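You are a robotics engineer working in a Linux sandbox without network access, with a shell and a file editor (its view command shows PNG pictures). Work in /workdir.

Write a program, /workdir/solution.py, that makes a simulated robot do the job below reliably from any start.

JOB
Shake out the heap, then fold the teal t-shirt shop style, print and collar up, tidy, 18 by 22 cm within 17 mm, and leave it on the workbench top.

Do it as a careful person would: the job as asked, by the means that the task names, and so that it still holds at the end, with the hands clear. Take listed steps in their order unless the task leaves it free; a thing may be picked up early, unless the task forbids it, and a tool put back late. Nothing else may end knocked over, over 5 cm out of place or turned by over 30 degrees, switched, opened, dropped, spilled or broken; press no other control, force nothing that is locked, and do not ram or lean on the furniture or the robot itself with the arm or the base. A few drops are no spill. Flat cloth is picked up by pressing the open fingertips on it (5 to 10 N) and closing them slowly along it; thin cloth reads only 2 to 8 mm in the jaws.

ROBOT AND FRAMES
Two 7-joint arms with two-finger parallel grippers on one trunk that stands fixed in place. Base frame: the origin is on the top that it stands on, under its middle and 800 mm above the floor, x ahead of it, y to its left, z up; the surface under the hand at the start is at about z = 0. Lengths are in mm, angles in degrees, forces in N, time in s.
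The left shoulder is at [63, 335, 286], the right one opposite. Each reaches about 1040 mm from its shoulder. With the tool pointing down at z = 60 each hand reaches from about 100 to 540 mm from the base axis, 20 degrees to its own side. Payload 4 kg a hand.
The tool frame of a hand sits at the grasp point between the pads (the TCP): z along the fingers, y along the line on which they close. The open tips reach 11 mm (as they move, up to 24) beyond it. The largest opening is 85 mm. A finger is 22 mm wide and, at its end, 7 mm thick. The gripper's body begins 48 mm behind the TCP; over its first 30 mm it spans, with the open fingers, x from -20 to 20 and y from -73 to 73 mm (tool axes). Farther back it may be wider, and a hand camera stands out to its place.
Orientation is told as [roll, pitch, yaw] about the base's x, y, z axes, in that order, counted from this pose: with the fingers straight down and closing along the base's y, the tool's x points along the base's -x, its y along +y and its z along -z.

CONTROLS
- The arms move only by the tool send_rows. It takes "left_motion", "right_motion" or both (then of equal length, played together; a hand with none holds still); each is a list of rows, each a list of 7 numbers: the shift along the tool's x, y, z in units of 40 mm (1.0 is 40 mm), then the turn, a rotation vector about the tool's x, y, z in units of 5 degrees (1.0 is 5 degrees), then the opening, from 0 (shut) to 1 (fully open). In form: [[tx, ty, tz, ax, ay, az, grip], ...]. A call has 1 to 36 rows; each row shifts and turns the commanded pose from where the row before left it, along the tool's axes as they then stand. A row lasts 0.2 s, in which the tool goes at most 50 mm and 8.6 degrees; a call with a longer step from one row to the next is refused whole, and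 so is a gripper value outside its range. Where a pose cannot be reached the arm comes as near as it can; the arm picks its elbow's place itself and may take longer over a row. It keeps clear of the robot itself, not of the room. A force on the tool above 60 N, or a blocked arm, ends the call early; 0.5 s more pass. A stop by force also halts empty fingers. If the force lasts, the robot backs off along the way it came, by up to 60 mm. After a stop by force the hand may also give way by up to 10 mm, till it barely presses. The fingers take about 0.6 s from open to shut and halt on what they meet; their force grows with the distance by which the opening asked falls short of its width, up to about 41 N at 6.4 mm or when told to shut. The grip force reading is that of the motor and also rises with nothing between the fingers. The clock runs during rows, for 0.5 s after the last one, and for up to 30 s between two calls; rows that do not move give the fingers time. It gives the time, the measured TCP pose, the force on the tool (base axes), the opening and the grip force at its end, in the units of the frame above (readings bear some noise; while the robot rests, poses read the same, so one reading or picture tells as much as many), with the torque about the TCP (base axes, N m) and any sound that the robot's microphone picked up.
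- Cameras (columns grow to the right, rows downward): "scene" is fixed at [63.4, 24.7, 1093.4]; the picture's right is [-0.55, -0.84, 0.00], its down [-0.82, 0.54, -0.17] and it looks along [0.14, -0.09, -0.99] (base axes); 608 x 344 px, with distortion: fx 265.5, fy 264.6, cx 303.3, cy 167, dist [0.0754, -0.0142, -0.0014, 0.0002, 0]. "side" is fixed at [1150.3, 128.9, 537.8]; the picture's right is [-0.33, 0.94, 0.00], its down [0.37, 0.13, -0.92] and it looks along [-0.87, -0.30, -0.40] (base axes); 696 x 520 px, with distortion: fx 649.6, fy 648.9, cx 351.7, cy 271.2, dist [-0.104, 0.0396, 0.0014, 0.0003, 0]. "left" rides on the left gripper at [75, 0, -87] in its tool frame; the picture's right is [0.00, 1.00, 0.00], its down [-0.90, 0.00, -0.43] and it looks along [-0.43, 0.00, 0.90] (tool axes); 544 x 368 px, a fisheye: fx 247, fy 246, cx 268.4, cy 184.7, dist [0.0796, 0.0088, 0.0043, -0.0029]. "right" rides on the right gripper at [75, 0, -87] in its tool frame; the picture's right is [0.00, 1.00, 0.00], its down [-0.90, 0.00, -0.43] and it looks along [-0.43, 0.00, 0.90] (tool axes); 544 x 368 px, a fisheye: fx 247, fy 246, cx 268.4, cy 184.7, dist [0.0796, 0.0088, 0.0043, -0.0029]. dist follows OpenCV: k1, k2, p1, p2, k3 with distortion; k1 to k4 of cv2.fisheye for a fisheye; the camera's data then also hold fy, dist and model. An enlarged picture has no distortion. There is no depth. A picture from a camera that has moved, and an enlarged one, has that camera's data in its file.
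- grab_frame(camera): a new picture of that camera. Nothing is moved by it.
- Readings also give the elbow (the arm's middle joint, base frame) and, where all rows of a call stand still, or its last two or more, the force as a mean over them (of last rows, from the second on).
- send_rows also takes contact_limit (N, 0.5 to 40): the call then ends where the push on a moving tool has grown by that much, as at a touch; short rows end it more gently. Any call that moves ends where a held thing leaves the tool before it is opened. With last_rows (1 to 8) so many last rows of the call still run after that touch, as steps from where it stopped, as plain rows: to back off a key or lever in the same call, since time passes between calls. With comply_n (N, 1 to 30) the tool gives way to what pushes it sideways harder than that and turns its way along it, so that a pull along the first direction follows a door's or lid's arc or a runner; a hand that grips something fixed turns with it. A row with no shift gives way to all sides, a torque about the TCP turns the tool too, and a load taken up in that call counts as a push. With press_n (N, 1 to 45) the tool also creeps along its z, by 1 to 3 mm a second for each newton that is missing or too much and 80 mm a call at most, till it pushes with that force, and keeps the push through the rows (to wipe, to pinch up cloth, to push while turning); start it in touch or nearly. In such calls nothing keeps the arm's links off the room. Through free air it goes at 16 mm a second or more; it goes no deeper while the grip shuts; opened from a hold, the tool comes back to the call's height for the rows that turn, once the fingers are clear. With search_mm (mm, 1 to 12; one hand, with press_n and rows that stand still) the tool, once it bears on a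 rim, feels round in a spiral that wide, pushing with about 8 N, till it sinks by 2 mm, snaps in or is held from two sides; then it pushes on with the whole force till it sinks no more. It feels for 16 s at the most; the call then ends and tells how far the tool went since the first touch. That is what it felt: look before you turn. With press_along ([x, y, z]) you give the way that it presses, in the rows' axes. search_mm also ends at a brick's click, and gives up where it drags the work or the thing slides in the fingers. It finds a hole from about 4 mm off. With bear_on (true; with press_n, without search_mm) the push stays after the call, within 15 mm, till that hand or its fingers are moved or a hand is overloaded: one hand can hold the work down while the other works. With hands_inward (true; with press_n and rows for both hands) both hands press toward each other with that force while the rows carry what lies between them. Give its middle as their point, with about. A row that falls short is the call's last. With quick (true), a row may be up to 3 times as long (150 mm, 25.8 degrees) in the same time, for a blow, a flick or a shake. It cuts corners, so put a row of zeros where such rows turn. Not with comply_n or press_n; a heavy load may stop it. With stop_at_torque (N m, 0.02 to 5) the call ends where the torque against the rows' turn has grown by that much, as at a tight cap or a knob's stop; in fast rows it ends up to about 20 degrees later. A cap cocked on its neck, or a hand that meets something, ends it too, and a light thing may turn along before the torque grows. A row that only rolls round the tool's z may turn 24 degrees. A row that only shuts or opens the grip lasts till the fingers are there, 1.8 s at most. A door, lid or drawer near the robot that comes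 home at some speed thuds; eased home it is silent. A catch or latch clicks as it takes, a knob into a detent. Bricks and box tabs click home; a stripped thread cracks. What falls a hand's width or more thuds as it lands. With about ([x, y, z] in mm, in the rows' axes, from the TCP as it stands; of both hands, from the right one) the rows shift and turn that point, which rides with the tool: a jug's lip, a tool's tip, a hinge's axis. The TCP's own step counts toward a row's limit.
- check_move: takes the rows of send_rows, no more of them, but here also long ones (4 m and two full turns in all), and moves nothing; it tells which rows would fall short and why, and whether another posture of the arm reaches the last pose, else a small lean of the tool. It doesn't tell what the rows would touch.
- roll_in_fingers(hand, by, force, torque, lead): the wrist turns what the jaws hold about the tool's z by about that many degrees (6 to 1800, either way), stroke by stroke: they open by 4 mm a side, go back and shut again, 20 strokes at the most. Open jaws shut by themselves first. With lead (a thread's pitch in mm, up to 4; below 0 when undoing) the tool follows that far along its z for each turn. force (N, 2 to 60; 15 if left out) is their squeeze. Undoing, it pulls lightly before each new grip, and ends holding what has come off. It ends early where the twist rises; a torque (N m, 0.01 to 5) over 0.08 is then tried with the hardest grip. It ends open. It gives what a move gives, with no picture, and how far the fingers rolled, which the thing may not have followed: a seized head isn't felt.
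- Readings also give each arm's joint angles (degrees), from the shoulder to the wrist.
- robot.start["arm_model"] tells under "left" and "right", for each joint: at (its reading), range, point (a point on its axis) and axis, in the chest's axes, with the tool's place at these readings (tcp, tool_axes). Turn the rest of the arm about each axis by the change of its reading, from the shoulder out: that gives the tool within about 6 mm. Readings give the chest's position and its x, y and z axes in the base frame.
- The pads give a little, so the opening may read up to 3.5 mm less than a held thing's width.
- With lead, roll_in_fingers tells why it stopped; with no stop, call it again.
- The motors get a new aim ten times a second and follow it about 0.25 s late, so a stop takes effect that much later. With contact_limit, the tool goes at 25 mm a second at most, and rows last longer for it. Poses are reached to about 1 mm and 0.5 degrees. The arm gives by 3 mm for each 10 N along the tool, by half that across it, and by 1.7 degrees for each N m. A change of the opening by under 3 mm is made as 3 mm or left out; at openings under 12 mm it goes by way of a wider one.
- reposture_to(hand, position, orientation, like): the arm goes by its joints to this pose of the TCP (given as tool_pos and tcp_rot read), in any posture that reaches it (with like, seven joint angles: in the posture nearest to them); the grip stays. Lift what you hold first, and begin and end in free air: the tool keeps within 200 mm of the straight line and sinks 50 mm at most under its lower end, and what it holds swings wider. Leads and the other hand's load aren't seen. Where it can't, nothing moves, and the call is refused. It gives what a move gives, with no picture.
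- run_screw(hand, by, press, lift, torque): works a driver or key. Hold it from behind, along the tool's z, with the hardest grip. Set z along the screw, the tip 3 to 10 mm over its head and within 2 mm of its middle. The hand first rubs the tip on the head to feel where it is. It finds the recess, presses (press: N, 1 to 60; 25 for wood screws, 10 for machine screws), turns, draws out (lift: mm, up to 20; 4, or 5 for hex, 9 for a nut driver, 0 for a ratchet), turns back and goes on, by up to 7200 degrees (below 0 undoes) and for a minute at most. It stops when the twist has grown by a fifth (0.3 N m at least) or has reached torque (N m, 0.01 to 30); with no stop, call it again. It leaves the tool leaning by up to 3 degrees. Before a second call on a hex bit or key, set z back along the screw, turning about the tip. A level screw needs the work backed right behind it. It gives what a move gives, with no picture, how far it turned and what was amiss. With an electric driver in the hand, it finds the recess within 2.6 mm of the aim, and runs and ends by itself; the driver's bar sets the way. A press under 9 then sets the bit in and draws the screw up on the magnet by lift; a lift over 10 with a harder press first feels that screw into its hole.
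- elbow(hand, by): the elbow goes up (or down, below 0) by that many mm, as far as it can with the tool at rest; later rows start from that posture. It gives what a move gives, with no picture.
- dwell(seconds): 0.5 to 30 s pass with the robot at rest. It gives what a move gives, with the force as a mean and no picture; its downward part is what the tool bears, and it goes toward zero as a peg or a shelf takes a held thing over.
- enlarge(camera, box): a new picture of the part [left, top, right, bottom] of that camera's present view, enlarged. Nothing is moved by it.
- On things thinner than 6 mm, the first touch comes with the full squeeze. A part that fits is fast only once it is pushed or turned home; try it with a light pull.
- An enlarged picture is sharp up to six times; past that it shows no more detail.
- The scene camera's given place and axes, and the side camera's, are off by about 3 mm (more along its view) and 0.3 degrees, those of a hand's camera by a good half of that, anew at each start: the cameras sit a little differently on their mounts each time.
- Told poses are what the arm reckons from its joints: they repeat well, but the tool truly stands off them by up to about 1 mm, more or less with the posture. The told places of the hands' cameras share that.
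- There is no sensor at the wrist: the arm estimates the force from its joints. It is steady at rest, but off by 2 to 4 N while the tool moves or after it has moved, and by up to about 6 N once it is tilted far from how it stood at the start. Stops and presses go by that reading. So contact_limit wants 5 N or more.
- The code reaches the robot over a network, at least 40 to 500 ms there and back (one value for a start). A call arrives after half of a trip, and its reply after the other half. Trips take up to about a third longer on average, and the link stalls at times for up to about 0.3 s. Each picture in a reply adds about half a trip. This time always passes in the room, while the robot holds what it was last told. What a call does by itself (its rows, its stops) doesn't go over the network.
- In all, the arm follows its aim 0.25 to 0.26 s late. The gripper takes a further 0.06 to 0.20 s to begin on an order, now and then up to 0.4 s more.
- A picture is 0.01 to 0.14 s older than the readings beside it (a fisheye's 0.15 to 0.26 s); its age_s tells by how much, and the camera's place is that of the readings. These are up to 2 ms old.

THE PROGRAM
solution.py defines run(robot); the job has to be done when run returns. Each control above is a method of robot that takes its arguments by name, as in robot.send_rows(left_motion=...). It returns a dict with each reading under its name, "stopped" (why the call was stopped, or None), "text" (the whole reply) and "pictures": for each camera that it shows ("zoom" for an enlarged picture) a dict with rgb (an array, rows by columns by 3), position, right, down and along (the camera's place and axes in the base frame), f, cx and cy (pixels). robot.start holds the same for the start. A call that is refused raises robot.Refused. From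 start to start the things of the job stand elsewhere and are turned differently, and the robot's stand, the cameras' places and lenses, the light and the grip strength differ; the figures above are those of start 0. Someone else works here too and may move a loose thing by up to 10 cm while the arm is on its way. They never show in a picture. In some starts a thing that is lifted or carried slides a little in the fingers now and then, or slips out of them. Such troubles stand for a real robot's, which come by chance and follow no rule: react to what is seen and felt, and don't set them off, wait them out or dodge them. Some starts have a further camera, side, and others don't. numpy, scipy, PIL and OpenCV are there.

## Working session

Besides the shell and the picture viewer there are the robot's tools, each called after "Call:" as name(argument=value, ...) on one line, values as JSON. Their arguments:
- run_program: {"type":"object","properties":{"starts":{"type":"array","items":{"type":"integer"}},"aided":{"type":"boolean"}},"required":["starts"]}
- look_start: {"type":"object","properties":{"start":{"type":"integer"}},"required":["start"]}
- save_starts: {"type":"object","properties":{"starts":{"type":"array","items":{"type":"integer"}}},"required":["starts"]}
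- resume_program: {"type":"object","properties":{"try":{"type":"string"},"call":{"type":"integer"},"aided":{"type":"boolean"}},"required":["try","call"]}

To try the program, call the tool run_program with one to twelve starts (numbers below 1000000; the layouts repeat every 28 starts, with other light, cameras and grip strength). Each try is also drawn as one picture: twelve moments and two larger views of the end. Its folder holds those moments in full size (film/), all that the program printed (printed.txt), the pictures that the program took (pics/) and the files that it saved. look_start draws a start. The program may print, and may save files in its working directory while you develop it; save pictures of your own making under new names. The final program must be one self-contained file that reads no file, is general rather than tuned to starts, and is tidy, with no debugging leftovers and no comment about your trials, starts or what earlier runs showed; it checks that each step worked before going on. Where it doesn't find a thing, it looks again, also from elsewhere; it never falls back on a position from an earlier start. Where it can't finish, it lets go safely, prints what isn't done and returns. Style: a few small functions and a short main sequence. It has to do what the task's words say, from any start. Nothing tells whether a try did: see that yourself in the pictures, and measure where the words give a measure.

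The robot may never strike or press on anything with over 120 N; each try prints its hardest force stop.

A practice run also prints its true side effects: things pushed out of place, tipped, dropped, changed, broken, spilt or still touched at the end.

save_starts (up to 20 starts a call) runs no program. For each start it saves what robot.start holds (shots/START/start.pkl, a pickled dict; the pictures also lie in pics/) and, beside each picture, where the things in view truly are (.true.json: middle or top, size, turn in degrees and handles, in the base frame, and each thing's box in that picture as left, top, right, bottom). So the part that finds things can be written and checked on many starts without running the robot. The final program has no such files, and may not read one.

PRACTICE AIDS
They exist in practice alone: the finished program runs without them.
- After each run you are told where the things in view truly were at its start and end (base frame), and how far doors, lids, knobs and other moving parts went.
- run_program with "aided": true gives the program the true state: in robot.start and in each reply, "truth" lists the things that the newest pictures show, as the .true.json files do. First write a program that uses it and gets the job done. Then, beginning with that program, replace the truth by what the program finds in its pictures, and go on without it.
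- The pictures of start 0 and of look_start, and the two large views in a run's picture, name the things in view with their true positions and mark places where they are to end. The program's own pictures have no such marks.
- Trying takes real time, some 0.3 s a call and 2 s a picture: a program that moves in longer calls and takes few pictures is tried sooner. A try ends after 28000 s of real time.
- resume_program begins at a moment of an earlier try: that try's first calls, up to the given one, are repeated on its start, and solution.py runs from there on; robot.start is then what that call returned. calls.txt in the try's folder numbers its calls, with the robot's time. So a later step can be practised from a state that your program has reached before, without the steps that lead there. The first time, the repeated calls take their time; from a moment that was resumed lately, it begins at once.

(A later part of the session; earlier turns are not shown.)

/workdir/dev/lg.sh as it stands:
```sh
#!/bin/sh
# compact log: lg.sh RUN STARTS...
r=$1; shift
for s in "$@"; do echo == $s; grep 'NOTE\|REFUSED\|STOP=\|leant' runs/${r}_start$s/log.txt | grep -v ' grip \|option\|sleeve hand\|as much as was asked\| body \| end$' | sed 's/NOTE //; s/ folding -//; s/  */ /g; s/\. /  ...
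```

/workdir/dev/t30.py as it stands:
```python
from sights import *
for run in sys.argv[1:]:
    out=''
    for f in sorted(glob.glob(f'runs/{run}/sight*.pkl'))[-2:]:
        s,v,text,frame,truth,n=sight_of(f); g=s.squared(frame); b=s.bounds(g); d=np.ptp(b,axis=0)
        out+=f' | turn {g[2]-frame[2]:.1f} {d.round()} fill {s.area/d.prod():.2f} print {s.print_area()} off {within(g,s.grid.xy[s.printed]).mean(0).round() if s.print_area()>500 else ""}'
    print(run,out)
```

Call:
run_program(starts=[13,19,20,4,15,18,22,2,16,6,8,9], aided=true)

```text
start 13: the program ran to its end; ended at 330 s after 121 calls; force stops 0; side effects: none; picture: runs/014_start13/film.png
truly, at the start (base frame, mm): workbench top top [11.0, -46.0, 0.0], turned 135.0 degrees; teal t-shirt middle [580.0, -326.0, 32.0], its own corners (two of the hem, then the upper outer ends) [[645.0, -279.0, 1.0], [588.0, -325.0, 1.0], [486.0, -269.0, 1.0], [668.0, -361.0, 1.0]], the middle of its top edge [497.0, -351.0, 5.0], 20% lying open; test block middle [527.0, -520.0, 34.0], turned 123.0 degrees; short bolt middle [425.0, -623.0, 70.0], turned 143.0 degrees; test block middle [435.0, -640.0, 34.0], turned 143.0 degrees; bench scale tare button middle [646.0, -588.0, 19.0], slid to -0.0 (shut 0.0, open 2.0); bench scale middle [624.0, -688.0, 9.0], turned 135.0 degrees
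truly, at the end (base frame, mm): workbench top top [11.0, -46.0, 0.0], turned 135.0 degrees; teal t-shirt middle [354.0, -325.0, 13.0], its own corners (two of the hem, then the upper outer ends) [[402.0, -373.0, 8.0], [334.0, -394.0, 11.0], [373.0, -354.0, 12.0], [437.0, -328.0, 15.0]], the middle of its top edge [413.0, -432.0, 2.0], 30% lying open; sash bolt middle [192.0, -790.0, 236.0], slid to -0.0 (shut 0.0, open 22.0); short bolt middle [425.0, -623.0, 70.0], turned 143.0 degrees; sash lever middle [213.0, -806.0, 117.0], turned to -0.0 degrees (shut 0.0, open 80.0)
truly, parts that move: bench scale tare button slides from 0 (shut) to 2 (open) mm: -0 at the start, -0 to -0 on the way, -0 at the end; sash bolt slides from 0 (shut) to 22 (open) mm: -0 at the start, -0 to -0 on the way, -0 at the end; sash lever turns from 0 (shut) to 80 (open) degrees: -0 at the start, -0 to -0 on the way, -0 at the end; gauge slider slides from 0 (shut) to 130 (open) mm: 0 at the start, 0 to 0 on the way, 0 at the end; vise release button slides from 0 (shut) to 6 (open) mm: -0 at the start, -0 to -0 on the way, -0 at the end; vise jaw slides from 0 (shut) to 97 (open) mm: 61.6 at the start, 61.6 to 61.6 on the way, 61.6 at the end; vise handle turns from 0 (shut) to 360 (open) degrees: 0 at the start, 0 to 0 on the way, 0 at the end
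Folded to 191 by 226 mm. True

start 19: the program ran to its end; ended at 363 s after 112 calls; force stops 0; side effects: none; picture: runs/014_start19/film.png
truly, at the start (base frame, mm): workbench top top [11.0, -46.0, 0.0], turned 135.0 degrees; teal t-shirt middle [513.0, -303.0, 32.0], its own corners (two of the hem, then the upper outer ends) [[574.0, -251.0, 1.0], [520.0, -301.0, 1.0], [414.0, -253.0, 1.0], [603.0, -331.0, 1.0]], the middle of its top edge [432.0, -335.0, 5.0], 21% lying open; test block middle [527.0, -520.0, 34.0], turned 123.0 degrees; short bolt middle [425.0, -623.0, 70.0], turned 143.0 degrees; test block middle [435.0, -640.0, 34.0], turned 143.0 degrees; bench scale tare button middle [646.0, -588.0, 19.0], slid to -0.0 (shut 0.0, open 2.0)
truly, at the end (base frame, mm): workbench top top [11.0, -46.0, 0.0], turned 135.0 degrees; teal t-shirt middle [349.0, -316.0, 15.0], its own corners (two of the hem, then the upper outer ends) [[412.0, -379.0, 10.0], [358.0, -414.0, 11.0], [282.0, -300.0, 16.0], [349.0, -338.0, 5.0]], the middle of its top edge [365.0, -429.0, 4.0], 27% lying open; sash bolt middle [192.0, -790.0, 236.0], slid to -0.0 (shut 0.0, open 22.0); short bolt middle [425.0, -623.0, 70.0], turned 143.0 degrees; sash lever middle [213.0, -806.0, 117.0], turned to -0.0 degrees (shut 0.0, open 80.0)
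truly, parts that move: bench scale tare button slides from 0 (shut) to 2 (open) mm: -0 at the start, -0 to -0 on the way, -0 at the end; sash bolt slides from 0 (shut) to 22 (open) mm: -0 at the start, -0 to -0 on the way, -0 at the end; sash lever turns from 0 (shut) to 80 (open) degrees: -0 at the start, -0 to -0 on the way, -0 at the end; gauge slider slides from 0 (shut) to 130 (open) mm: 0 at the start, 0 to 0 on the way, 0 at the end; vise release button slides from 0 (shut) to 6 (open) mm: -0 at the start, -0 to -0 on the way, -0 at the end; vise jaw slides from 0 (shut) to 97 (open) mm: 61.6 at the start, 61.6 to 61.6 on the way, 61.6 at the end; vise handle turns from 0 (shut) to 360 (open) degrees: 0 at the start, 0 to 0 on the way, 0 at the end
Folded to 188 by 218 mm. True

start 20: the program ran to its end; ended at 371 s after 128 calls; force stops 0; side effects: none; picture: runs/014_start20/film.png
truly, at the start (base frame, mm): workbench top top [11.0, -46.0, 0.0], turned 135.0 degrees; teal t-shirt middle [586.0, -309.0, 32.0], its own corners (two of the hem, then the upper outer ends) [[627.0, -241.0, 1.0], [592.0, -305.0, 1.0], [476.0, -294.0, 1.0], [680.0, -307.0, 1.0]], the middle of its top edge [520.0, -365.0, 5.0], 20% lying open; test block middle [527.0, -520.0, 34.0], turned 123.0 degrees; short bolt middle [425.0, -623.0, 70.0], turned 143.0 degrees; test block middle [435.0, -640.0, 34.0], turned 143.0 degrees; bench scale tare button middle [646.0, -588.0, 19.0], slid to -0.0 (shut 0.0, open 2.0); bench scale middle [624.0, -688.0, 9.0], turned 135.0 degrees; sash bolt middle [192.0, -790.0, 236.0], slid to -0.0 (shut 0.0, open 22.0)
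truly, at the end (base frame, mm): workbench top top [11.0, -46.0, 0.0], turned 135.0 degrees; teal t-shirt middle [351.0, -330.0, 14.0], its own corners (two of the hem, then the upper outer ends) [[394.0, -380.0, 9.0], [347.0, -393.0, 10.0], [358.0, -368.0, 9.0], [420.0, -356.0, 9.0]], the middle of its top edge [395.0, -443.0, 2.0], 28% lying open; sash bolt middle [192.0, -790.0, 236.0], slid to -0.0 (shut 0.0, open 22.0); short bolt middle [425.0, -623.0, 70.0], turned 143.0 degrees; sash lever middle [213.0, -806.0, 117.0], turned to -0.0 degrees (shut 0.0, open 80.0)
truly, parts that move: bench scale tare button slides from 0 (shut) to 2 (open) mm: -0 at the start, -0 to -0 on the way, -0 at the end; sash bolt slides from 0 (shut) to 22 (open) mm: -0 at the start, -0 to -0 on the way, -0 at the end; vise release button slides from 0 (shut) to 6 (open) mm: -0 at the start, -0 to -0 on the way, -0 at the end; sash lever turns from 0 (shut) to 80 (open) degrees: -0 at the start, -0 to -0 on the way, -0 at the end; vise jaw slides from 0 (shut) to 97 (open) mm: 61.6 at the start, 61.6 to 61.6 on the way, 61.6 at the end; vise handle turns from 0 (shut) to 360 (open) degrees: 0 at the start, 0 to 0 on the way, 0 at the end; gauge slider slides from 0 (shut) to 130 (open) mm: 0 at the start, 0 to 0 on the way, 0 at the end
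Starting a fold over: the fingers closed on nothing
Folded to 181 by 227 mm. True

start 4: the program ran to its end; ended at 411 s after 132 calls; force stops 0; side effects: none; picture: runs/014_start4/film.png
truly, at the start (base frame, mm): workbench top top [-60.0, 25.0, 0.0], turned 135.0 degrees; teal t-shirt middle [496.0, -242.0, 32.0], its own corners (two of the hem, then the upper outer ends) [[540.0, -176.0, 1.0], [502.0, -239.0, 1.0], [387.0, -222.0, 1.0], [590.0, -244.0, 1.0]], the middle of its top edge [427.0, -296.0, 5.0], 20% lying open; test block middle [456.0, -449.0, 34.0], turned 123.0 degrees; short bolt middle [355.0, -553.0, 70.0], turned 143.0 degrees; bench scale tare button middle [576.0, -518.0, 19.0], slid to -0.0 (shut 0.0, open 2.0); test block middle [364.0, -569.0, 34.0], turned 143.0 degrees; bench scale middle [554.0, -617.0, 9.0], turned 135.0 degrees
truly, at the end (base frame, mm): workbench top top [-60.0, 25.0, 0.0], turned 135.0 degrees; teal t-shirt middle [261.0, -17.0, 14.0], its own corners (two of the hem, then the upper outer ends) [[176.0, 10.0, 9.0], [269.0, 66.0, 14.0], [284.0, 80.0, 11.0], [199.0, -45.0, 9.0]], the middle of its top edge [166.0, 52.0, 2.0], 28% lying open
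truly, parts that move: bench scale tare button slides from 0 (shut) to 2 (open) mm: -0 at the start, -0 to -0 on the way, -0 at the end; sash bolt slides from 0 (shut) to 22 (open) mm: -0 at the start, -0 to -0 on the way, -0 at the end; gauge slider slides from 0 (shut) to 130 (open) mm: 0 at the start, 0 to 0 on the way, 0 at the end; sash lever turns from 0 (shut) to 80 (open) degrees: -0 at the start, -0 to -0 on the way, -0 at the end; vise release button slides from 0 (shut) to 6 (open) mm: -0 at the start, -0 to -0 on the way, -0 at the end; vise jaw slides from 0 (shut) to 97 (open) mm: 61.6 at the start, 61.6 to 61.6 on the way, 61.6 at the end; vise handle turns from 0 (shut) to 360 (open) degrees: 0 at the start, 0 to 0 on the way, 0 at the end
Folded to 188 by 221 mm. True

start 15: the program ran to its end; ended at 390 s after 112 calls; force stops 0; side effects: none; picture: runs/014_start15/film.png
truly, at the start (base frame, mm): workbench top top [-60.0, 25.0, 0.0], turned 135.0 degrees; teal t-shirt middle [419.0, -230.0, 32.0], its own corners (two of the hem, then the upper outer ends) [[491.0, -197.0, 1.0], [426.0, -230.0, 1.0], [337.0, -156.0, 1.0], [498.0, -281.0, 1.0]], the middle of its top edge [332.0, -239.0, 5.0], 21% lying open; test block middle [456.0, -449.0, 34.0], turned 123.0 degrees; short bolt middle [355.0, -553.0, 70.0], turned 143.0 degrees; test block middle [364.0, -569.0, 34.0], turned 143.0 degrees; bench scale tare button middle [576.0, -518.0, 19.0], slid to -0.0 (shut 0.0, open 2.0)
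truly, at the end (base frame, mm): workbench top top [-60.0, 25.0, 0.0], turned 135.0 degrees; teal t-shirt middle [246.0, -35.0, 14.0], its own corners (two of the hem, then the upper outer ends) [[156.0, -4.0, 10.0], [213.0, 25.0, 10.0], [275.0, 28.0, 11.0], [214.0, -48.0, 11.0]], the middle of its top edge [169.0, 50.0, 2.0], 27% lying open; test block middle [456.0, -449.0, 34.0], turned 123.0 degrees; short bolt middle [355.0, -553.0, 70.0], turned 143.0 degrees
truly, parts that move: bench scale tare button slides from 0 (shut) to 2 (open) mm: -0 at the start, -0 to -0 on the way, -0 at the end; sash bolt slides from 0 (shut) to 22 (open) mm: -0 at the start, -0 to -0 on the way, -0 at the end; gauge slider slides from 0 (shut) to 130 (open) mm: 0 at the start, 0 to 0 on the way, 0 at the end; sash lever turns from 0 (shut) to 80 (open) degrees: -0 at the start, -0 to -0 on the way, -0 at the end; vise release button slides from 0 (shut) to 6 (open) mm: -0 at the start, -0 to -0 on the way, -0 at the end; vise jaw slides from 0 (shut) to 97 (open) mm: 61.6 at the start, 61.6 to 61.6 on the way, 61.6 at the end; vise handle turns from 0 (shut) to 360 (open) degrees: 0 at the start, 0 to 0 on the way, 0 at the end
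Folded to 175 by 215 mm. True

start 18: the program ran to its end; ended at 402 s after 133 calls; force stops 0; side effects: none; picture: runs/014_start18/film.png
truly, at the start (base frame, mm): workbench top top [-60.0, 25.0, 0.0], turned 135.0 degrees; teal t-shirt middle [528.0, -258.0, 32.0], its own corners (two of the hem, then the upper outer ends) [[588.0, -207.0, 1.0], [535.0, -257.0, 1.0], [429.0, -209.0, 1.0], [618.0, -286.0, 1.0]], the middle of its top edge [447.0, -291.0, 5.0], 21% lying open; test block middle [456.0, -449.0, 34.0], turned 123.0 degrees; short bolt middle [355.0, -553.0, 70.0], turned 143.0 degrees; bench scale tare button middle [576.0, -518.0, 19.0], slid to -0.0 (shut 0.0, open 2.0); test block middle [364.0, -569.0, 34.0], turned 143.0 degrees
truly, at the end (base frame, mm): workbench top top [-60.0, 25.0, 0.0], turned 135.0 degrees; teal t-shirt middle [262.0, -23.0, 14.0], its own corners (two of the hem, then the upper outer ends) [[174.0, 12.0, 9.0], [227.0, 54.0, 9.0], [272.0, 37.0, 9.0], [239.0, -33.0, 16.0]], the middle of its top edge [177.0, 51.0, 2.0], 27% lying open
truly, parts that move: bench scale tare button slides from 0 (shut) to 2 (open) mm: -0 at the start, -0 to -0 on the way, -0 at the end; sash bolt slides from 0 (shut) to 22 (open) mm: -0 at the start, -0 to -0 on the way, -0 at the end; gauge slider slides from 0 (shut) to 130 (open) mm: 0 at the start, 0 to 0 on the way, 0 at the end; sash lever turns from 0 (shut) to 80 (open) degrees: -0 at the start, -0 to -0 on the way, -0 at the end; vise release button slides from 0 (shut) to 6 (open) mm: -0 at the start, -0 to -0 on the way, -0 at the end; vise jaw slides from 0 (shut) to 97 (open) mm: 61.6 at the start, 61.6 to 61.6 on the way, 61.6 at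 the end; vise handle turns from 0 (shut) to 360 (open) degrees: 0 at the start, 0 to 0 on the way, 0 at the end
Folded to 187 by 219 mm. True

start 22: the program ran to its end; ended at 412 s after 129 calls; force stops 0; side effects: none; picture: runs/014_start22/film.png
truly, at the start (base frame, mm): teal t-shirt middle [488.0, -166.0, 32.0], its own corners (two of the hem, then the upper outer ends) [[545.0, -111.0, 1.0], [495.0, -164.0, 1.0], [386.0, -123.0, 1.0], [579.0, -188.0, 1.0]], the middle of its top edge [409.0, -203.0, 5.0], 21% lying open; test block middle [456.0, -449.0, 34.0], turned 123.0 degrees; short bolt middle [355.0, -553.0, 70.0], turned 143.0 degrees; bench scale tare button middle [576.0, -518.0, 19.0], slid to -0.0 (shut 0.0, open 2.0); test block middle [364.0, -569.0, 34.0], turned 143.0 degrees
truly, at the end (base frame, mm): teal t-shirt middle [332.0, -300.0, 14.0], its own corners (two of the hem, then the upper outer ends) [[384.0, -367.0, 9.0], [329.0, -375.0, 8.0], [292.0, -344.0, 11.0], [404.0, -268.0, 11.0]], the middle of its top edge [403.0, -394.0, 2.0], 27% lying open; short bolt middle [355.0, -553.0, 70.0], turned 143.0 degrees; sash bolt middle [121.0, -719.0, 236.0], slid to -0.0 (shut 0.0, open 22.0); test block middle [364.0, -569.0, 34.0], turned 143.0 degrees; test block middle [456.0, -449.0, 34.0], turned 123.0 degrees; gauge slider middle [349.0, -837.0, 202.0], slid to 0.0 (shut 0.0, open 130.0)
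truly, parts that move: bench scale tare button slides from 0 (shut) to 2 (open) mm: -0 at the start, -0 to -0 on the way, -0 at the end; sash bolt slides from 0 (shut) to 22 (open) mm: -0 at the start, -0 to -0 on the way, -0 at the end; gauge slider slides from 0 (shut) to 130 (open) mm: 0 at the start, 0 to 0 on the way, 0 at the end; sash lever turns from 0 (shut) to 80 (open) degrees: -0 at the start, -0 to -0 on the way, -0 at the end; vise release button slides from 0 (shut) to 6 (open) mm: -0 at the start, -0 to -0 on the way, -0 at the end; vise jaw slides from 0 (shut) to 97 (open) mm: 61.6 at the start, 61.6 to 61.6 on the way, 61.6 at the end; vise handle turns from 0 (shut) to 360 (open) degrees: 0 at the start, 0 to 0 on the way, 0 at the end
Folded to 182 by 225 mm. True

start 2: the program ran to its end; ended at 664 s after 207 calls; force stops 0; side effects: none; picture: runs/014_start2/film.png
truly, at the start (base frame, mm): workbench top top [378.0, 414.0, 0.0], turned 45.0 degrees; teal t-shirt middle [123.0, -67.0, 32.0], its own corners (two of the hem, then the upper outer ends) [[180.0, -122.0, 1.0], [125.0, -74.0, 1.0], [162.0, 36.0, 1.0], [104.0, -160.0, 1.0]], the middle of its top edge [83.0, 10.0, 5.0], 21% lying open; parts bin middle [339.0, 596.0, 38.0], turned 43.0 degrees; vise release button middle [182.0, 557.0, 48.0], slid to -0.0 (shut 0.0, open 6.0)
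truly, at the end (base frame, mm): workbench top top [378.0, 414.0, 0.0], turned 45.0 degrees; teal t-shirt middle [340.0, 168.0, 20.0], its own corners (two of the hem, then the upper outer ends) [[246.0, 183.0, 2.0], [247.0, -42.0, 11.0], [412.0, 210.0, 50.0], [404.0, 198.0, 1.0]], the middle of its top edge [427.0, 314.0, 18.0], 35% lying open
truly, parts that move: vise release button slides from 0 (shut) to 6 (open) mm: -0 at the start, -0 to -0 on the way, -0 at the end; bench scale tare button slides from 0 (shut) to 2 (open) mm: -0 at the start, -0 to -0 on the way, -0 at the end; vise jaw slides from 0 (shut) to 97 (open) mm: 61.6 at the start, 61.6 to 61.6 on the way, 61.6 at the end; vise handle turns from 0 (shut) to 360 (open) degrees: 0 at the start, 0 to 0 on the way, 0 at the end; sash bolt slides from 0 (shut) to 22 (open) mm: -0 at the start, -0 to -0 on the way, -0 at the end; sash lever turns from 0 (shut) to 80 (open) degrees: -0 at the start, -0 to -0 on the way, -0 at the end
Starting a fold over: stopped in row 12 (right hand): the held thing left the tool; the commanded pose
Not done: the shirt does not lie flat

start 16: the program ran to its end; ended at 432 s after 133 calls; force stops 0; side effects: none; picture: runs/014_start16/film.png
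truly, at the start (base frame, mm): workbench top top [187.0, 11.0, 0.0], turned -135.0 degrees; teal t-shirt middle [368.0, 545.0, 32.0], its own corners (two of the hem, then the upper outer ends) [[307.0, 596.0, 1.0], [365.0, 552.0, 1.0], [336.0, 439.0, 1.0], [380.0, 639.0, 1.0]], the middle of its top edge [413.0, 471.0, 5.0], 21% lying open; long bolt middle [480.0, -93.0, 89.0], turned -135.0 degrees; vise release button middle [384.0, -133.0, 48.0], slid to -0.0 (shut 0.0, open 6.0); test block middle [498.0, -86.0, 43.0], turned -135.0 degrees; vise jaw middle [467.0, -119.0, 33.0], slid to 61.6 (shut 0.0, open 97.0); parts bin middle [227.0, -172.0, 38.0], turned -137.0 degrees; vise handle middle [338.0, -247.0, 47.0], turned to 0.0 degrees (shut 0.0, open 360.0); test block middle [661.0, 527.0, 34.0], turned -147.0 degrees; bench scale tare button middle [730.0, 646.0, 19.0], slid to -0.0 (shut 0.0, open 2.0); short bolt middle [765.0, 426.0, 70.0], turned -127.0 degrees
truly, at the end (base frame, mm): workbench top top [187.0, 11.0, 0.0], turned -135.0 degrees; teal t-shirt middle [348.0, 405.0, 14.0], its own corners (two of the hem, then the upper outer ends) [[313.0, 487.0, 9.0], [392.0, 483.0, 9.0], [403.0, 434.0, 12.0], [284.0, 359.0, 9.0]], the middle of its top edge [353.0, 524.0, 3.0], 28% lying open
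truly, parts that move: vise release button slides from 0 (shut) to 6 (open) mm: -0 at the start, -0 to -0 on the way, -0 at the end; vise jaw slides from 0 (shut) to 97 (open) mm: 61.6 at the start, 61.6 to 61.6 on the way, 61.6 at the end; vise handle turns from 0 (shut) to 360 (open) degrees: 0 at the start, 0 to 0 on the way, 0 at the end; bench scale tare button slides from 0 (shut) to 2 (open) mm: -0 at the start, -0 to -0 on the way, -0 at the end; sash bolt slides from 0 (shut) to 22 (open) mm: -0 at the start, -0 to -0 on the way, -0 at the end; sash lever turns from 0 (shut) to 80 (open) degrees: -0 at the start, -0 to -0 on the way, -0 at the end
Folded to 190 by 214 mm. True

start 6: the program ran to its end; ended at 359 s after 118 calls; force stops 0; side effects: none; picture: runs/014_start6/film.png
truly, at the start (base frame, mm): workbench top top [275.0, 240.0, 0.0], turned -90.0 degrees; teal t-shirt middle [77.0, 850.0, 32.0], its own corners (two of the hem, then the upper outer ends) [[-2.0, 856.0, 1.0], [71.0, 854.0, 1.0], [113.0, 745.0, 1.0], [34.0, 934.0, 1.0]], the middle of its top edge [157.0, 815.0, 5.0], 21% lying open; parts bin middle [432.0, 139.0, 38.0], turned -92.0 degrees; long bolt middle [555.0, 374.0, 89.0], turned -90.0 degrees; test block middle [563.0, 391.0, 43.0], turned -90.0 degrees; vise handle middle [564.0, 164.0, 47.0], turned to 0.0 degrees (shut 0.0, open 360.0); vise jaw middle [564.0, 346.0, 33.0], slid to 61.6 (shut 0.0, open 97.0); vise release button middle [516.0, 277.0, 48.0], slid to -0.0 (shut 0.0, open 6.0); sash bolt middle [673.0, 894.0, 236.0], slid to -0.0 (shut 0.0, open 22.0); parts bin middle [364.0, -340.0, 38.0], turned -90.0 degrees; short bolt middle [390.0, 942.0, 70.0], turned -82.0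 degrees; medium bolt middle [352.0, -326.0, 8.0], turned -8.0 degrees
truly, at the end (base frame, mm): workbench top top [275.0, 240.0, 0.0], turned -90.0 degrees; teal t-shirt middle [216.0, 139.0, 14.0], its own corners (two of the hem, then the upper outer ends) [[167.0, 208.0, 10.0], [268.0, 215.0, 13.0], [281.0, 174.0, 11.0], [161.0, 170.0, 9.0]], the middle of its top edge [184.0, 252.0, 2.0], 29% lying open; long bolt middle [555.0, 374.0, 89.0], turned -90.0 degrees; vise release button middle [516.0, 277.0, 48.0], slid to -0.0 (shut 0.0, open 6.0); test block middle [563.0, 391.0, 43.0], turned -90.0 degrees; parts bin middle [432.0, 139.0, 38.0], turned -92.0 degrees; vise jaw middle [564.0, 346.0, 33.0], slid to 61.6 (shut 0.0, open 97.0)
truly, parts that move: vise handle turns from 0 (shut) to 360 (open) degrees: 0 at the start, 0 to 0 on the way, 0 at the end; vise jaw slides from 0 (shut) to 97 (open) mm: 61.6 at the start, 61.6 to 61.6 on the way, 61.6 at the end; vise release button slides from 0 (shut) to 6 (open) mm: -0 at the start, -0 to -0 on the way, -0 at the end; sash bolt slides from 0 (shut) to 22 (open) mm: -0 at the start, -0 to -0 on the way, -0 at the end; bench scale tare button slides from 0 (shut) to 2 (open) mm: -0 at the start, -0 to -0 on the way, -0 at the end; silver housing bushing slides from 0 (shut) to 12 (open) mm: 0 at the start, 0 to 0 on the way, 0 at the end
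Folded to 193 by 226 mm. True

start 8: the program ran to its end; ended at 414 s after 137 calls; force stops 0; side effects: none; picture: runs/014_start8/film.png
truly, at the start (base frame, mm): workbench top top [275.0, 240.0, 0.0], turned -90.0 degrees; teal t-shirt middle [39.0, 843.0, 32.0], its own corners (two of the hem, then the upper outer ends) [[-40.0, 838.0, 1.0], [32.0, 847.0, 1.0], [89.0, 745.0, 1.0], [-17.0, 920.0, 1.0]], the middle of its top edge [123.0, 821.0, 5.0], 20% lying open; parts bin middle [432.0, 139.0, 38.0], turned -92.0 degrees; long bolt middle [555.0, 374.0, 89.0], turned -90.0 degrees; vise handle middle [564.0, 164.0, 47.0], turned to 0.0 degrees (shut 0.0, open 360.0); sash bolt middle [673.0, 894.0, 236.0], slid to -0.0 (shut 0.0, open 22.0); test block middle [563.0, 391.0, 43.0], turned -90.0 degrees; short bolt middle [390.0, 942.0, 70.0], turned -82.0 degrees; vise release button middle [516.0, 277.0, 48.0], slid to -0.0 (shut 0.0, open 6.0); vise jaw middle [564.0, 346.0, 33.0], slid to 61.6 (shut 0.0, open 97.0); test block middle [395.0, 960.0, 34.0], turned -82.0 degrees; sash lever middle [670.0, 920.0, 117.0], turned to -0.0 degrees (shut 0.0, open 80.0); test block middle [245.0, 940.0, 34.0], turned -102.0 degrees; parts bin middle [364.0, -340.0, 38.0], turned -90.0 degrees
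truly, at the end (base frame, mm): workbench top top [275.0, 240.0, 0.0], turned -90.0 degrees; teal t-shirt middle [210.0, 131.0, 15.0], its own corners (two of the hem, then the upper outer ends) [[160.0, 211.0, 11.0], [223.0, 215.0, 8.0], [260.0, 149.0, 18.0], [128.0, 75.0, 20.0]], the middle of its top edge [195.0, 227.0, 28.0], 26% lying open; long bolt middle [555.0, 374.0, 89.0], turned -90.0 degrees; vise release button middle [516.0, 277.0, 48.0], slid to -0.0 (shut 0.0, open 6.0); parts bin middle [432.0, 139.0, 38.0], turned -92.0 degrees; test block middle [563.0, 391.0, 43.0], turned -90.0 degrees; vise jaw middle [564.0, 346.0, 33.0], slid to 61.6 (shut 0.0, open 97.0)
truly, parts that move: vise handle turns from 0 (shut) to 360 (open) degrees: 0 at the start, 0 to 0 on the way, 0 at the end; sash bolt slides from 0 (shut) to 22 (open) mm: -0 at the start, -0 to -0 on the way, -0 at the end; vise release button slides from 0 (shut) to 6 (open) mm: -0 at the start, -0 to -0 on the way, -0 at the end; vise jaw slides from 0 (shut) to 97 (open) mm: 61.6 at the start, 61.6 to 61.6 on the way, 61.6 at the end; sash lever turns from 0 (shut) to 80 (open) degrees: -0 at the start, -0 to -0 on the way, -0 at the end; bench scale tare button slides from 0 (shut) to 2 (open) mm: -0 at the start, -0 to -0 on the way, -0 at the end; silver housing bushing slides from 0 (shut) to 12 (open) mm: 0 at the start, 0 to 0 on the way, 0 at the end
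Folded to 192 by 210 mm. True

start 9: the program ran to its end; ended at 655 s after 199 calls; force stops 0; side effects: none; picture: runs/014_start9/film.png
truly, at the start (base frame, mm): workbench top top [275.0, 190.0, 0.0], turned -90.0 degrees; teal t-shirt middle [47.0, 808.0, 32.0], its own corners (two of the hem, then the upper outer ends) [[-31.0, 793.0, 1.0], [40.0, 810.0, 1.0], [109.0, 716.0, 1.0], [-18.0, 877.0, 1.0]], the middle of its top edge [133.0, 796.0, 5.0], 21% lying open; parts bin middle [432.0, 89.0, 38.0], turned -92.0 degrees; vise handle middle [564.0, 114.0, 47.0], turned to 0.0 degrees (shut 0.0, open 360.0); vise release button middle [516.0, 227.0, 48.0], slid to -0.0 (shut 0.0, open 6.0); long bolt middle [555.0, 324.0, 89.0], turned -90.0 degrees; vise jaw middle [564.0, 296.0, 33.0], slid to 61.6 (shut 0.0, open 97.0); test block middle [563.0, 341.0, 43.0], turned -90.0 degrees; sash bolt middle [673.0, 844.0, 236.0], slid to -0.0 (shut 0.0, open 22.0); short bolt middle [390.0, 892.0, 70.0], turned -82.0 degrees; test block middle [395.0, 910.0, 34.0], turned -82.0 degrees; sash lever middle [670.0, 870.0, 117.0], turned to -0.0 degrees (shut 0.0, open 80.0)
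truly, at the end (base frame, mm): workbench top top [275.0, 190.0, 0.0], turned -90.0 degrees; teal t-shirt middle [258.0, 246.0, 15.0], its own corners (two of the hem, then the upper outer ends) [[229.0, -14.0, 6.0], [256.0, 201.0, 1.0], [338.0, 394.0, 1.0], [305.0, 257.0, 1.0]], the middle of its top edge [240.0, 404.0, 2.0], 37% lying open; long bolt middle [555.0, 324.0, 89.0], turned -90.0 degrees; test block middle [563.0, 341.0, 43.0], turned -90.0 degrees; vise release button middle [516.0, 227.0, 48.0], slid to -0.0 (shut 0.0, open 6.0); vise jaw middle [564.0, 296.0, 33.0], slid to 61.6 (shut 0.0, open 97.0)
truly, parts that move: vise handle turns from 0 (shut) to 360 (open) degrees: 0 at the start, 0 to 0 on the way, 0 at the end; vise release button slides from 0 (shut) to 6 (open) mm: -0 at the start, -0 to -0 on the way, -0 at the end; vise jaw slides from 0 (shut) to 97 (open) mm: 61.6 at the start, 61.6 to 61.6 on the way, 61.6 at the end; sash bolt slides from 0 (shut) to 22 (open) mm: -0 at the start, -0 to -0 on the way, -0 at the end; sash lever turns from 0 (shut) to 80 (open) degrees: -0 at the start, -0 to -0 on the way, -0 at the end; bench scale tare button slides from 0 (shut) to 2 (open) mm: -0 at the start, -0 to -0 on the way, -0 at the end; silver housing bushing slides from 0 (shut) to 12 (open) mm: 0 at the start, 0 to 0 on the way, 0 at the end; red housing bushing slides from 0 (shut) to 12 (open) mm: 0 at the start, 0 to 0 on the way, 0 at the end
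Not done: the shirt does not lie flat
```

```bash
cd /workdir && rm -f v/a.png && python3 dev/close.py 5 160 $(for s in 13 19 20 4 15 18 22 16 6 8; do echo 014_start$s:-1:-100; done) && python3 dev/t30.py $(for s in 13 19 20 4 15 18 22 16 6 8; do echo 014_start$s; done); sh dev/lg.sh 014 2 9
```

```text
014_start13  | turn 0.0 [192. 424.] fill 0.93 print 0 off  | turn 0.0 [191. 226.] fill 0.92 print 6168 off [ 12. -71.]
014_start19  | turn 0.0 [182. 439.] fill 0.93 print 0 off  | turn 0.0 [188. 218.] fill 0.88 print 5872 off [ -9. -59.]
014_start20  | turn 0.0 [179. 424.] fill 0.93 print 0 off  | turn 0.0 [181. 227.] fill 0.93 print 7228 off [  7. -66.]
014_start4  | turn 0.0 [180. 430.] fill 0.95 print 0 off  | turn 0.0 [188. 221.] fill 0.90 print 6760 off [ 17. -56.]
014_start15  | turn 0.0 [179. 429.] fill 0.94 print 0 off  | turn 0.0 [175. 215.] fill 0.94 print 7192 off [ -1. -69.]
014_start18  | turn 0.0 [184. 436.] fill 0.95 print 0 off  | turn 0.0 [187. 219.] fill 0.90 print 6760 off [  5. -60.]
014_start22  | turn 0.0 [183. 435.] fill 0.92 print 0 off  | turn 0.0 [182. 225.] fill 0.92 print 6880 off [ 19. -61.]
014_start16  | turn 0.0 [187. 433.] fill 0.96 print 0 off  | turn 0.0 [190. 214.] fill 0.92 print 5248 off [-16. -61.]
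014_start6  | turn 0.0 [188. 430.] fill 0.93 print 0 off  | turn 0.0 [193. 226.] fill 0.92 print 7320 off [ 14. -57.]
014_start8  | turn 0.0 [197. 436.] fill 0.90 print 0 off  | turn 0.0 [192. 210.] fill 0.89 print 6652 off [  2. -49.]
== 2
#12 t=17.6 area 28004 share 0.19 print 0
#31 t=95.7 area 42020 share 0.31 print 0
#31 t=95.7 chosen [224 288 45] costs [11, 257]
#51 t=151.9 area 97608 share 0.50 print 4
#51 t=151.9 chosen [224 0 158] costs [149, 301]
#71 t=211.3 area 135996 share 0.78 print 0
#71 t=211.3 fold cost 55 own 12 via [[[132, -396], [132, -396], [47, -396]], [[165, -104], [165, -104], [28, -104]]]
#85 t=264.7 rect [299 435] made 1 low [-206 -421] high [93 14] fill 0.81 print 0 frame [220 2 157]
#85 t=264.7 fold cost 0 own 0 via [[[-125, -390], [-125, -390], [-48, -390]], [[-179, -115], [-179, -115], [-18, -115]]]
#99 t=314.0 rect [177 438] made 2 low [ -89 -425] high [89 13] fill 0.95 print 0 frame [221 1 158]
#99 t=314.0 fold cost 38 own 38 via [[[-69, -34], [-69, -34], [-69, -413]], [[70, -34], [70, -34], [70, -413]]]
#106 send_rows t=341.4 real=1209 left_motion=13 right_motion=13 STOP=stopped in row 12 (right hand): the held thing left the tool; the commanded pose 
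#116 t=366.0 rect [174 296] made 3 low [ -87 -283] high [87 13] fill 0.85 print 0 frame [384 104 185]
#116 t=366.0 offset 0
#117 t=366.0 area 43852 share 0.27 print 0
#133 t=420.9 area 51968 share 0.34 print 6572
#133 t=420.9 chosen [200 288 52] costs [21, 279]
#152 t=470.7 area 63800 share 0.30 print 692
#170 t=533.8 area 44844 share 0.30 print 96
#170 t=533.8 chosen [176 288 68] costs [25, 329]
#189 t=601.3 area 104504 share 0.62 print 0
#205 t=657.1 area 41432 share 0.24 print 864
== 9
#12 t=31.5 area 27520 share 0.19 print 16
#29 t=100.0 area 50420 share 0.30 print 1652
#29 t=100.0 chosen [ 80 432 128] costs [143]
#47 t=148.4 area 90048 share 0.60 print 5672
#47 t=148.4 chosen [ 80 432 128] costs [147]
#66 t=211.1 area 97260 share 0.61 print 0
#66 t=211.1 chosen [296 120 -22] costs [6837]
#87 t=271.5 area 127360 share 0.69 print 0
#87 t=271.5 fold cost 5392 own 643 via [[[-175, -103], [-270, -103], [-98, -103]], [[-128, -374], [-223, -374], [-131, -374]]]
#87 t=271.5 chosen [296 120 -22] costs [7163]
#106 t=344.8 area 118356 share 0.60 print 0
#129 t=423.2 area 55816 share 0.29 print 0
#129 t=423.2 chosen [ 80 432 128] costs [177, 859]
#148 t=473.4 area 77960 share 0.35 print 0
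#163 t=535.8 area 61912 share 0.31 print 0
#163 t=535.8 chosen [ 80 432 128] costs [159, 800]
#182 t=590.4 area 77120 share 0.33 print 0
#197 t=650.3 area 50300 share 0.28 print 0
```

View /workdir/v/a.png

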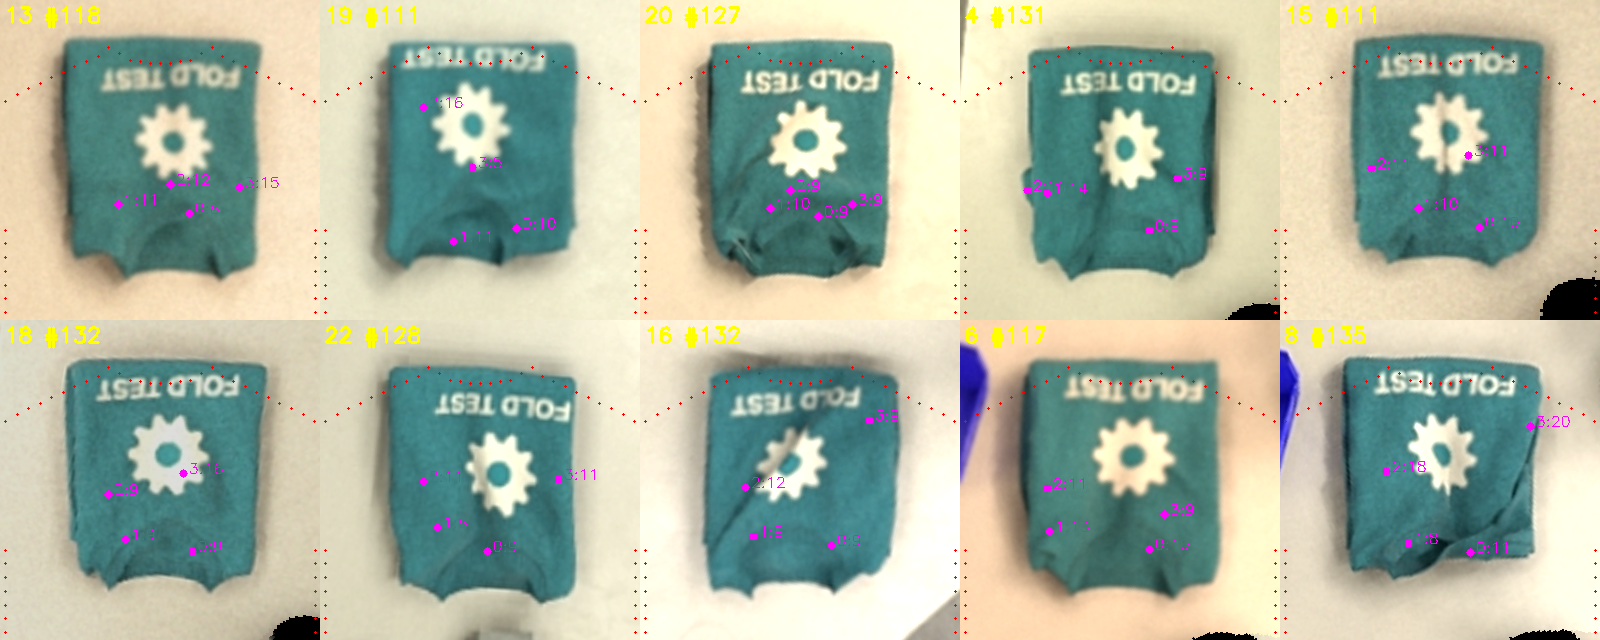

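```bash
cd /workdir && sh dev/lg.sh 014 13 19 20 4 15 18 22 16 6 8 | grep -v 'offset\|chosen' | sed 's/ via / /; s/fold cost/fc/; s/ print 0//; s/^#[0-9]* //' | cut -c1-135
```

```text
== 13
t=27.2 area 24280 share 0.19
t=81.7 area 45860 share 0.34 print 2952
t=126.6 area 100476 share 0.60
t=179.8 area 134160 share 0.80
t=179.8 fc 59 own 0 [[[162, -119], [162, -119], [31, -119]], [[126, -389], [126, -389], [53, -389]]]
t=231.0 rect [315 427] made 1 low [-229 -418] high [87 10] fill 0.76 frame [227 -3 21]
t=231.0 fc 27 own 27 [[[-199, -103], [-199, -103], [-5, -103]], [[-125, -396], [-125, -396], [-65, -396]]]
REFUSED reposture_to left [ 58 -178 174] it found no way there; nothing moved
REFUSED reposture_to right [ 237 -431 173] it found no way there; nothing moved
t=282.2 rect [192 424] made 2 low [ -96 -411] high [96 13] fill 0.93 frame [220 -13 22]
t=282.2 fc 35 own 36 [[[-65, -38], [-65, -38], [-65, -409]], [[78, -30], [78, -30], [78, -417]]]
t=328.4 rect [191 226] made 3 low [ -96 -213] high [96 13] fill 0.92 print 6168 frame [ 312 -245 24]
== 19
t=28.5 area 27152 share 0.19
t=95.8 area 58820 share 0.33 print 5420
t=148.1 area 94336 share 0.51 print 8
t=209.6 area 136220 share 0.79
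t=209.6 fc 67 own 4 [[[185, -118], [185, -118], [8, -118]], [[128, -391], [128, -391], [51, -391]]]
t=264.5 rect [306 433] made 1 low [-201 -421] high [105 12] fill 0.81 frame [220 -3 23]
t=264.5 fc 20 own 20 [[[-175, -110], [-175, -110], [9, -110]], [[-126, -395], [-126, -395], [-50, -395]]]
t=313.2 rect [182 439] made 2 low [ -91 -426] high [91 13] fill 0.93 frame [236 3 20]
t=313.2 fc 33 own 41 [[[-66, -26], [-66, -26], [-66, -421]], [[66, -41], [66, -41], [66, -406]]]
t=359.8 rect [188 218] made 3 low [ -94 -205] high [94 13] fill 0.88 print 5872 frame [ 318 -235 21]
== 20
t=26.7 area 26060 share 0.19
t=80.6 area 46764 share 0.26 print 4584
t=126.6 area 95676 share 0.50
t=185.2 area 136820 share 0.78
t=185.2 fc 62 own 27 [[[-182, -112], [-182, -112], [-11, -112]], [[-122, -390], [-122, -390], [-57, -390]]]
t=237.1 rect [302 434] made 1 low [ -97 -421] high [205 13] fill 0.82 frame [220 -6 23]
t=237.1 fc 0 own 0 [[[178, -112], [178, -112], [8, -112]], [[124, -391], [124, -391], [42, -391]]]
t=282.8 rect [179 434] made 2 low [ -90 -421] high [90 13] fill 0.93 frame [215 -8 23]
t=282.8 fc 39 own 39 [[[-66, -34], [-66, -34], [-66, -413]], [[57, -24], [57, -24], [57, -423]]]
t=323.2 rect [179 424] made 2 low [ -90 -411] high [90 13] fill 0.93 frame [219 -17 23]
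t=323.2 fc 271 own 33 [[[-66, -42], [-66, -42], [-66, -405]], [[71, -31], [71, -31], [71, -416]]]
t=368.8 rect [181 227] made 3 low [ -90 -214] high [90 13] fill 0.93 print 7228 frame [ 313 -245 24]
== 4
t=19.8 area 26516 share 0.19 print 4
t=83.7 area 51988 share 0.29 print 48
t=133.9 area 93128 share 0.50 print 6256
t=187.7 area 94456 share 0.54
t=250.3 area 131940 share 0.78 print 4
t=250.3 fc 129 own 21 [[[-119, -382], [-184, -382], [-110, -382]], [[-150, -119], [-215, -119], [-93, -119]]]
t=304.1 rect [341 427] made 1 low [ -97 -418] high [244 8] fill 0.75 frame [ 512 -242 230]
t=304.1 fc 14 own 14 [[[126, -391], [126, -391], [42, -391]], [[218, -111], [218, -111], [-30, -111]]]
t=354.0 rect [180 430] made 2 low [ -90 -417] high [90 13] fill 0.95 frame [ 512 -236 230]
t=354.0 fc 54 own 54 [[[-72, -34], [-72, -34], [-72, -413]], [[70, -32], [70, -32], [70, -415]]]
t=409.0 rect [188 221] made 3 low [ -94 -208] high [94 13] fill 0.90 print 6760 frame [327 -74 231]
== 15
t=22.3 area 25756 share 0.19
t=91.2 area 44212 share 0.26 print 1888
t=148.6 area 95124 share 0.55
t=222.1 area 133284 share 0.78
t=222.1 fc 104 own 20 [[[-128, -385], [-193, -385], [-101, -385]], [[-179, -99], [-244, -99], [-64, -99]]]
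t=276.3 rect [288 427] made 1 low [ -85 -417] high [203 10] fill 0.83 frame [ 481 -279 223]
t=276.3 fc 37 own 12 [[[124, -375], [124, -375], [69, -375]], [[177, -113], [177, -113], [28, -113]]]
t=327.8 rect [179 429] made 2 low [ -90 -416] high [90 13] fill 0.94 frame [ 476 -280 224]
t=327.8 fc 86 own 85 [[[-68, -25], [-68, -25], [-68, -422]], [[65, -34], [65, -34], [65, -413]]]
t=387.2 rect [175 215] made 3 low [ -88 -202] high [88 13] fill 0.94 print 7192 frame [300 -98 224]
== 18
t=17.8 area 26772 share 0.19
t=78.0 area 64316 share 0.29
t=127.2 area 90628 share 0.57 print 5832
t=188.1 area 97628 share 0.56
t=246.6 area 137220 share 0.81
t=246.6 fc 178 own 74 [[[-125, -388], [-190, -388], [-104, -388]], [[-176, -97], [-241, -97], [-67, -97]]]
t=298.8 rect [326 434] made 1 low [ -90 -421] high [236 13] fill 0.76 frame [ 503 -251 226]
t=298.8 fc 16 own 16 [[[123, -389], [123, -389], [57, -389]], [[210, -113], [210, -113], [-11, -113]]]
t=347.0 rect [184 436] made 2 low [ -92 -423] high [92 13] fill 0.95 frame [ 503 -253 226]
t=347.0 fc 42 own 42 [[[-68, -31], [-68, -31], [-68, -416]], [[63, -35], [63, -35], [63, -412]]]
t=400.2 rect [187 219] made 3 low [ -94 -206] high [94 13] fill 0.90 print 6760 frame [324 -77 229]
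== 22
t=19.8 area 26576 share 0.19 print 24
t=87.5 area 57404 share 0.32 print 1816
t=140.8 area 94356 share 0.54 print 6380
t=205.5 area 95928 share 0.57
t=262.5 area 129672 share 0.71
t=262.5 fc 231 own 20 [[[-137, -111], [-137, -111], [-56, -111]], [[-134, -392], [-134, -392], [-45, -392]]]
t=316.9 rect [304 435] made 1 low [-110 -421] high [194 14] fill 0.84 frame [165 -8 31]
t=316.9 fc 8 own 8 [[[167, -116], [167, -116], [-7, -116]], [[130, -395], [130, -395], [22, -395]]]
t=364.8 rect [183 435] made 2 low [ -92 -422] high [92 13] fill 0.92 frame [147 -19 32]
t=364.8 fc 224 own 218 [[[-54, -33], [-54, -33], [-54, -414]], [[67, -21], [67, -21], [67, -426]]]
t=408.7 rect [182 225] made 3 low [ -91 -212] high [91 13] fill 0.92 print 6880 frame [ 283 -229 34]
== 16
t=30.0 area 26728 share 0.19 print 28
t=100.8 area 55768 share 0.29 print 1736
t=165.6 area 92336 share 0.56 print 6528
t=220.9 area 96344 share 0.56
t=282.1 area 133516 share 0.74
t=282.1 fc 71 own 0 [[[-124, -399], [-124, -399], [-55, -399]], [[-162, -96], [-162, -96], [-31, -96]]]
t=333.7 rect [304 433] made 1 low [ -92 -420] high [211 13] fill 0.79 frame [353 74 181]
t=333.7 fc 12 own 12 [[[127, -394], [127, -394], [48, -394]], [[181, -105], [181, -105], [19, -105]]]
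t=379.7 rect [187 433] made 2 low [ -93 -420] high [93 13] fill 0.96 frame [349 75 180]
t=379.7 fc 45 own 45 [[[-69, -27], [-69, -27], [-69, -420]], [[67, -35], [67, -35], [67, -412]]]
t=428.8 rect [190 214] made 3 low [ -95 -201] high [95 13] fill 0.92 print 5248 frame [356 323 184]
== 6
t=32.1 area 27420 share 0.19
t=98.8 area 43436 share 0.29 print 8
t=148.6 area 99604 share 0.57
t=213.7 area 133520 share 0.76
t=213.7 fc 991 own 209 [[[126, -393], [126, -393], [53, -393]], [[172, -110], [172, -110], [21, -110]]]
t=262.4 rect [297 428] made 1 low [-213 -420] high [84 8] fill 0.79 frame [ 285 -192 193]
t=262.4 fc 501 own 362 [[[-131, -380], [-131, -380], [-65, -380]], [[-186, -108], [-186, -108], [-33, -108]]]
t=299.5 rect [188 430] made 2 low [ -94 -417] high [94 13] fill 0.93 frame [ 294 -186 194]
t=299.5 fc 127 own 125 [[[-72, -33], [-72, -33], [-72, -414]], [[68, -33], [68, -33], [68, -414]]]
t=356.9 rect [193 226] made 3 low [ -97 -213] high [97 13] fill 0.92 print 7320 frame [237 51 194]
== 8
t=31.3 area 28868 share 0.19 print 88
t=94.3 area 50976 share 0.27 print 1656
t=144.0 area 84324 share 0.49 print 4412
REFUSED reposture_to right [192 270 174] it found no way there; nothing moved
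t=205.7 area 99240 share 0.59 print 16
t=270.3 area 135316 share 0.76
t=270.3 fc 920 own 190 [[[131, -394], [131, -394], [48, -394]], [[175, -116], [175, -116], [18, -116]]]
t=321.5 rect [303 434] made 1 low [-204 -422] high [99 12] fill 0.79 frame [ 284 -195 193]
t=321.5 fc 368 own 231 [[[-128, -393], [-128, -393], [-52, -393]], [[-178, -106], [-178, -106], [-23, -106]]]
t=357.5 rect [197 436] made 2 low [ -98 -423] high [98 13] fill 0.90 frame [ 283 -194 193]
t=357.5 fc 92 own 91 [[[-72, -27], [-72, -27], [-72, -420]], [[62, -38], [62, -38], [62, -409]]]
t=411.2 rect [192 210] made 3 low [ -96 -197] high [96 13] fill 0.89 print 6652 frame [227 49 192]
```

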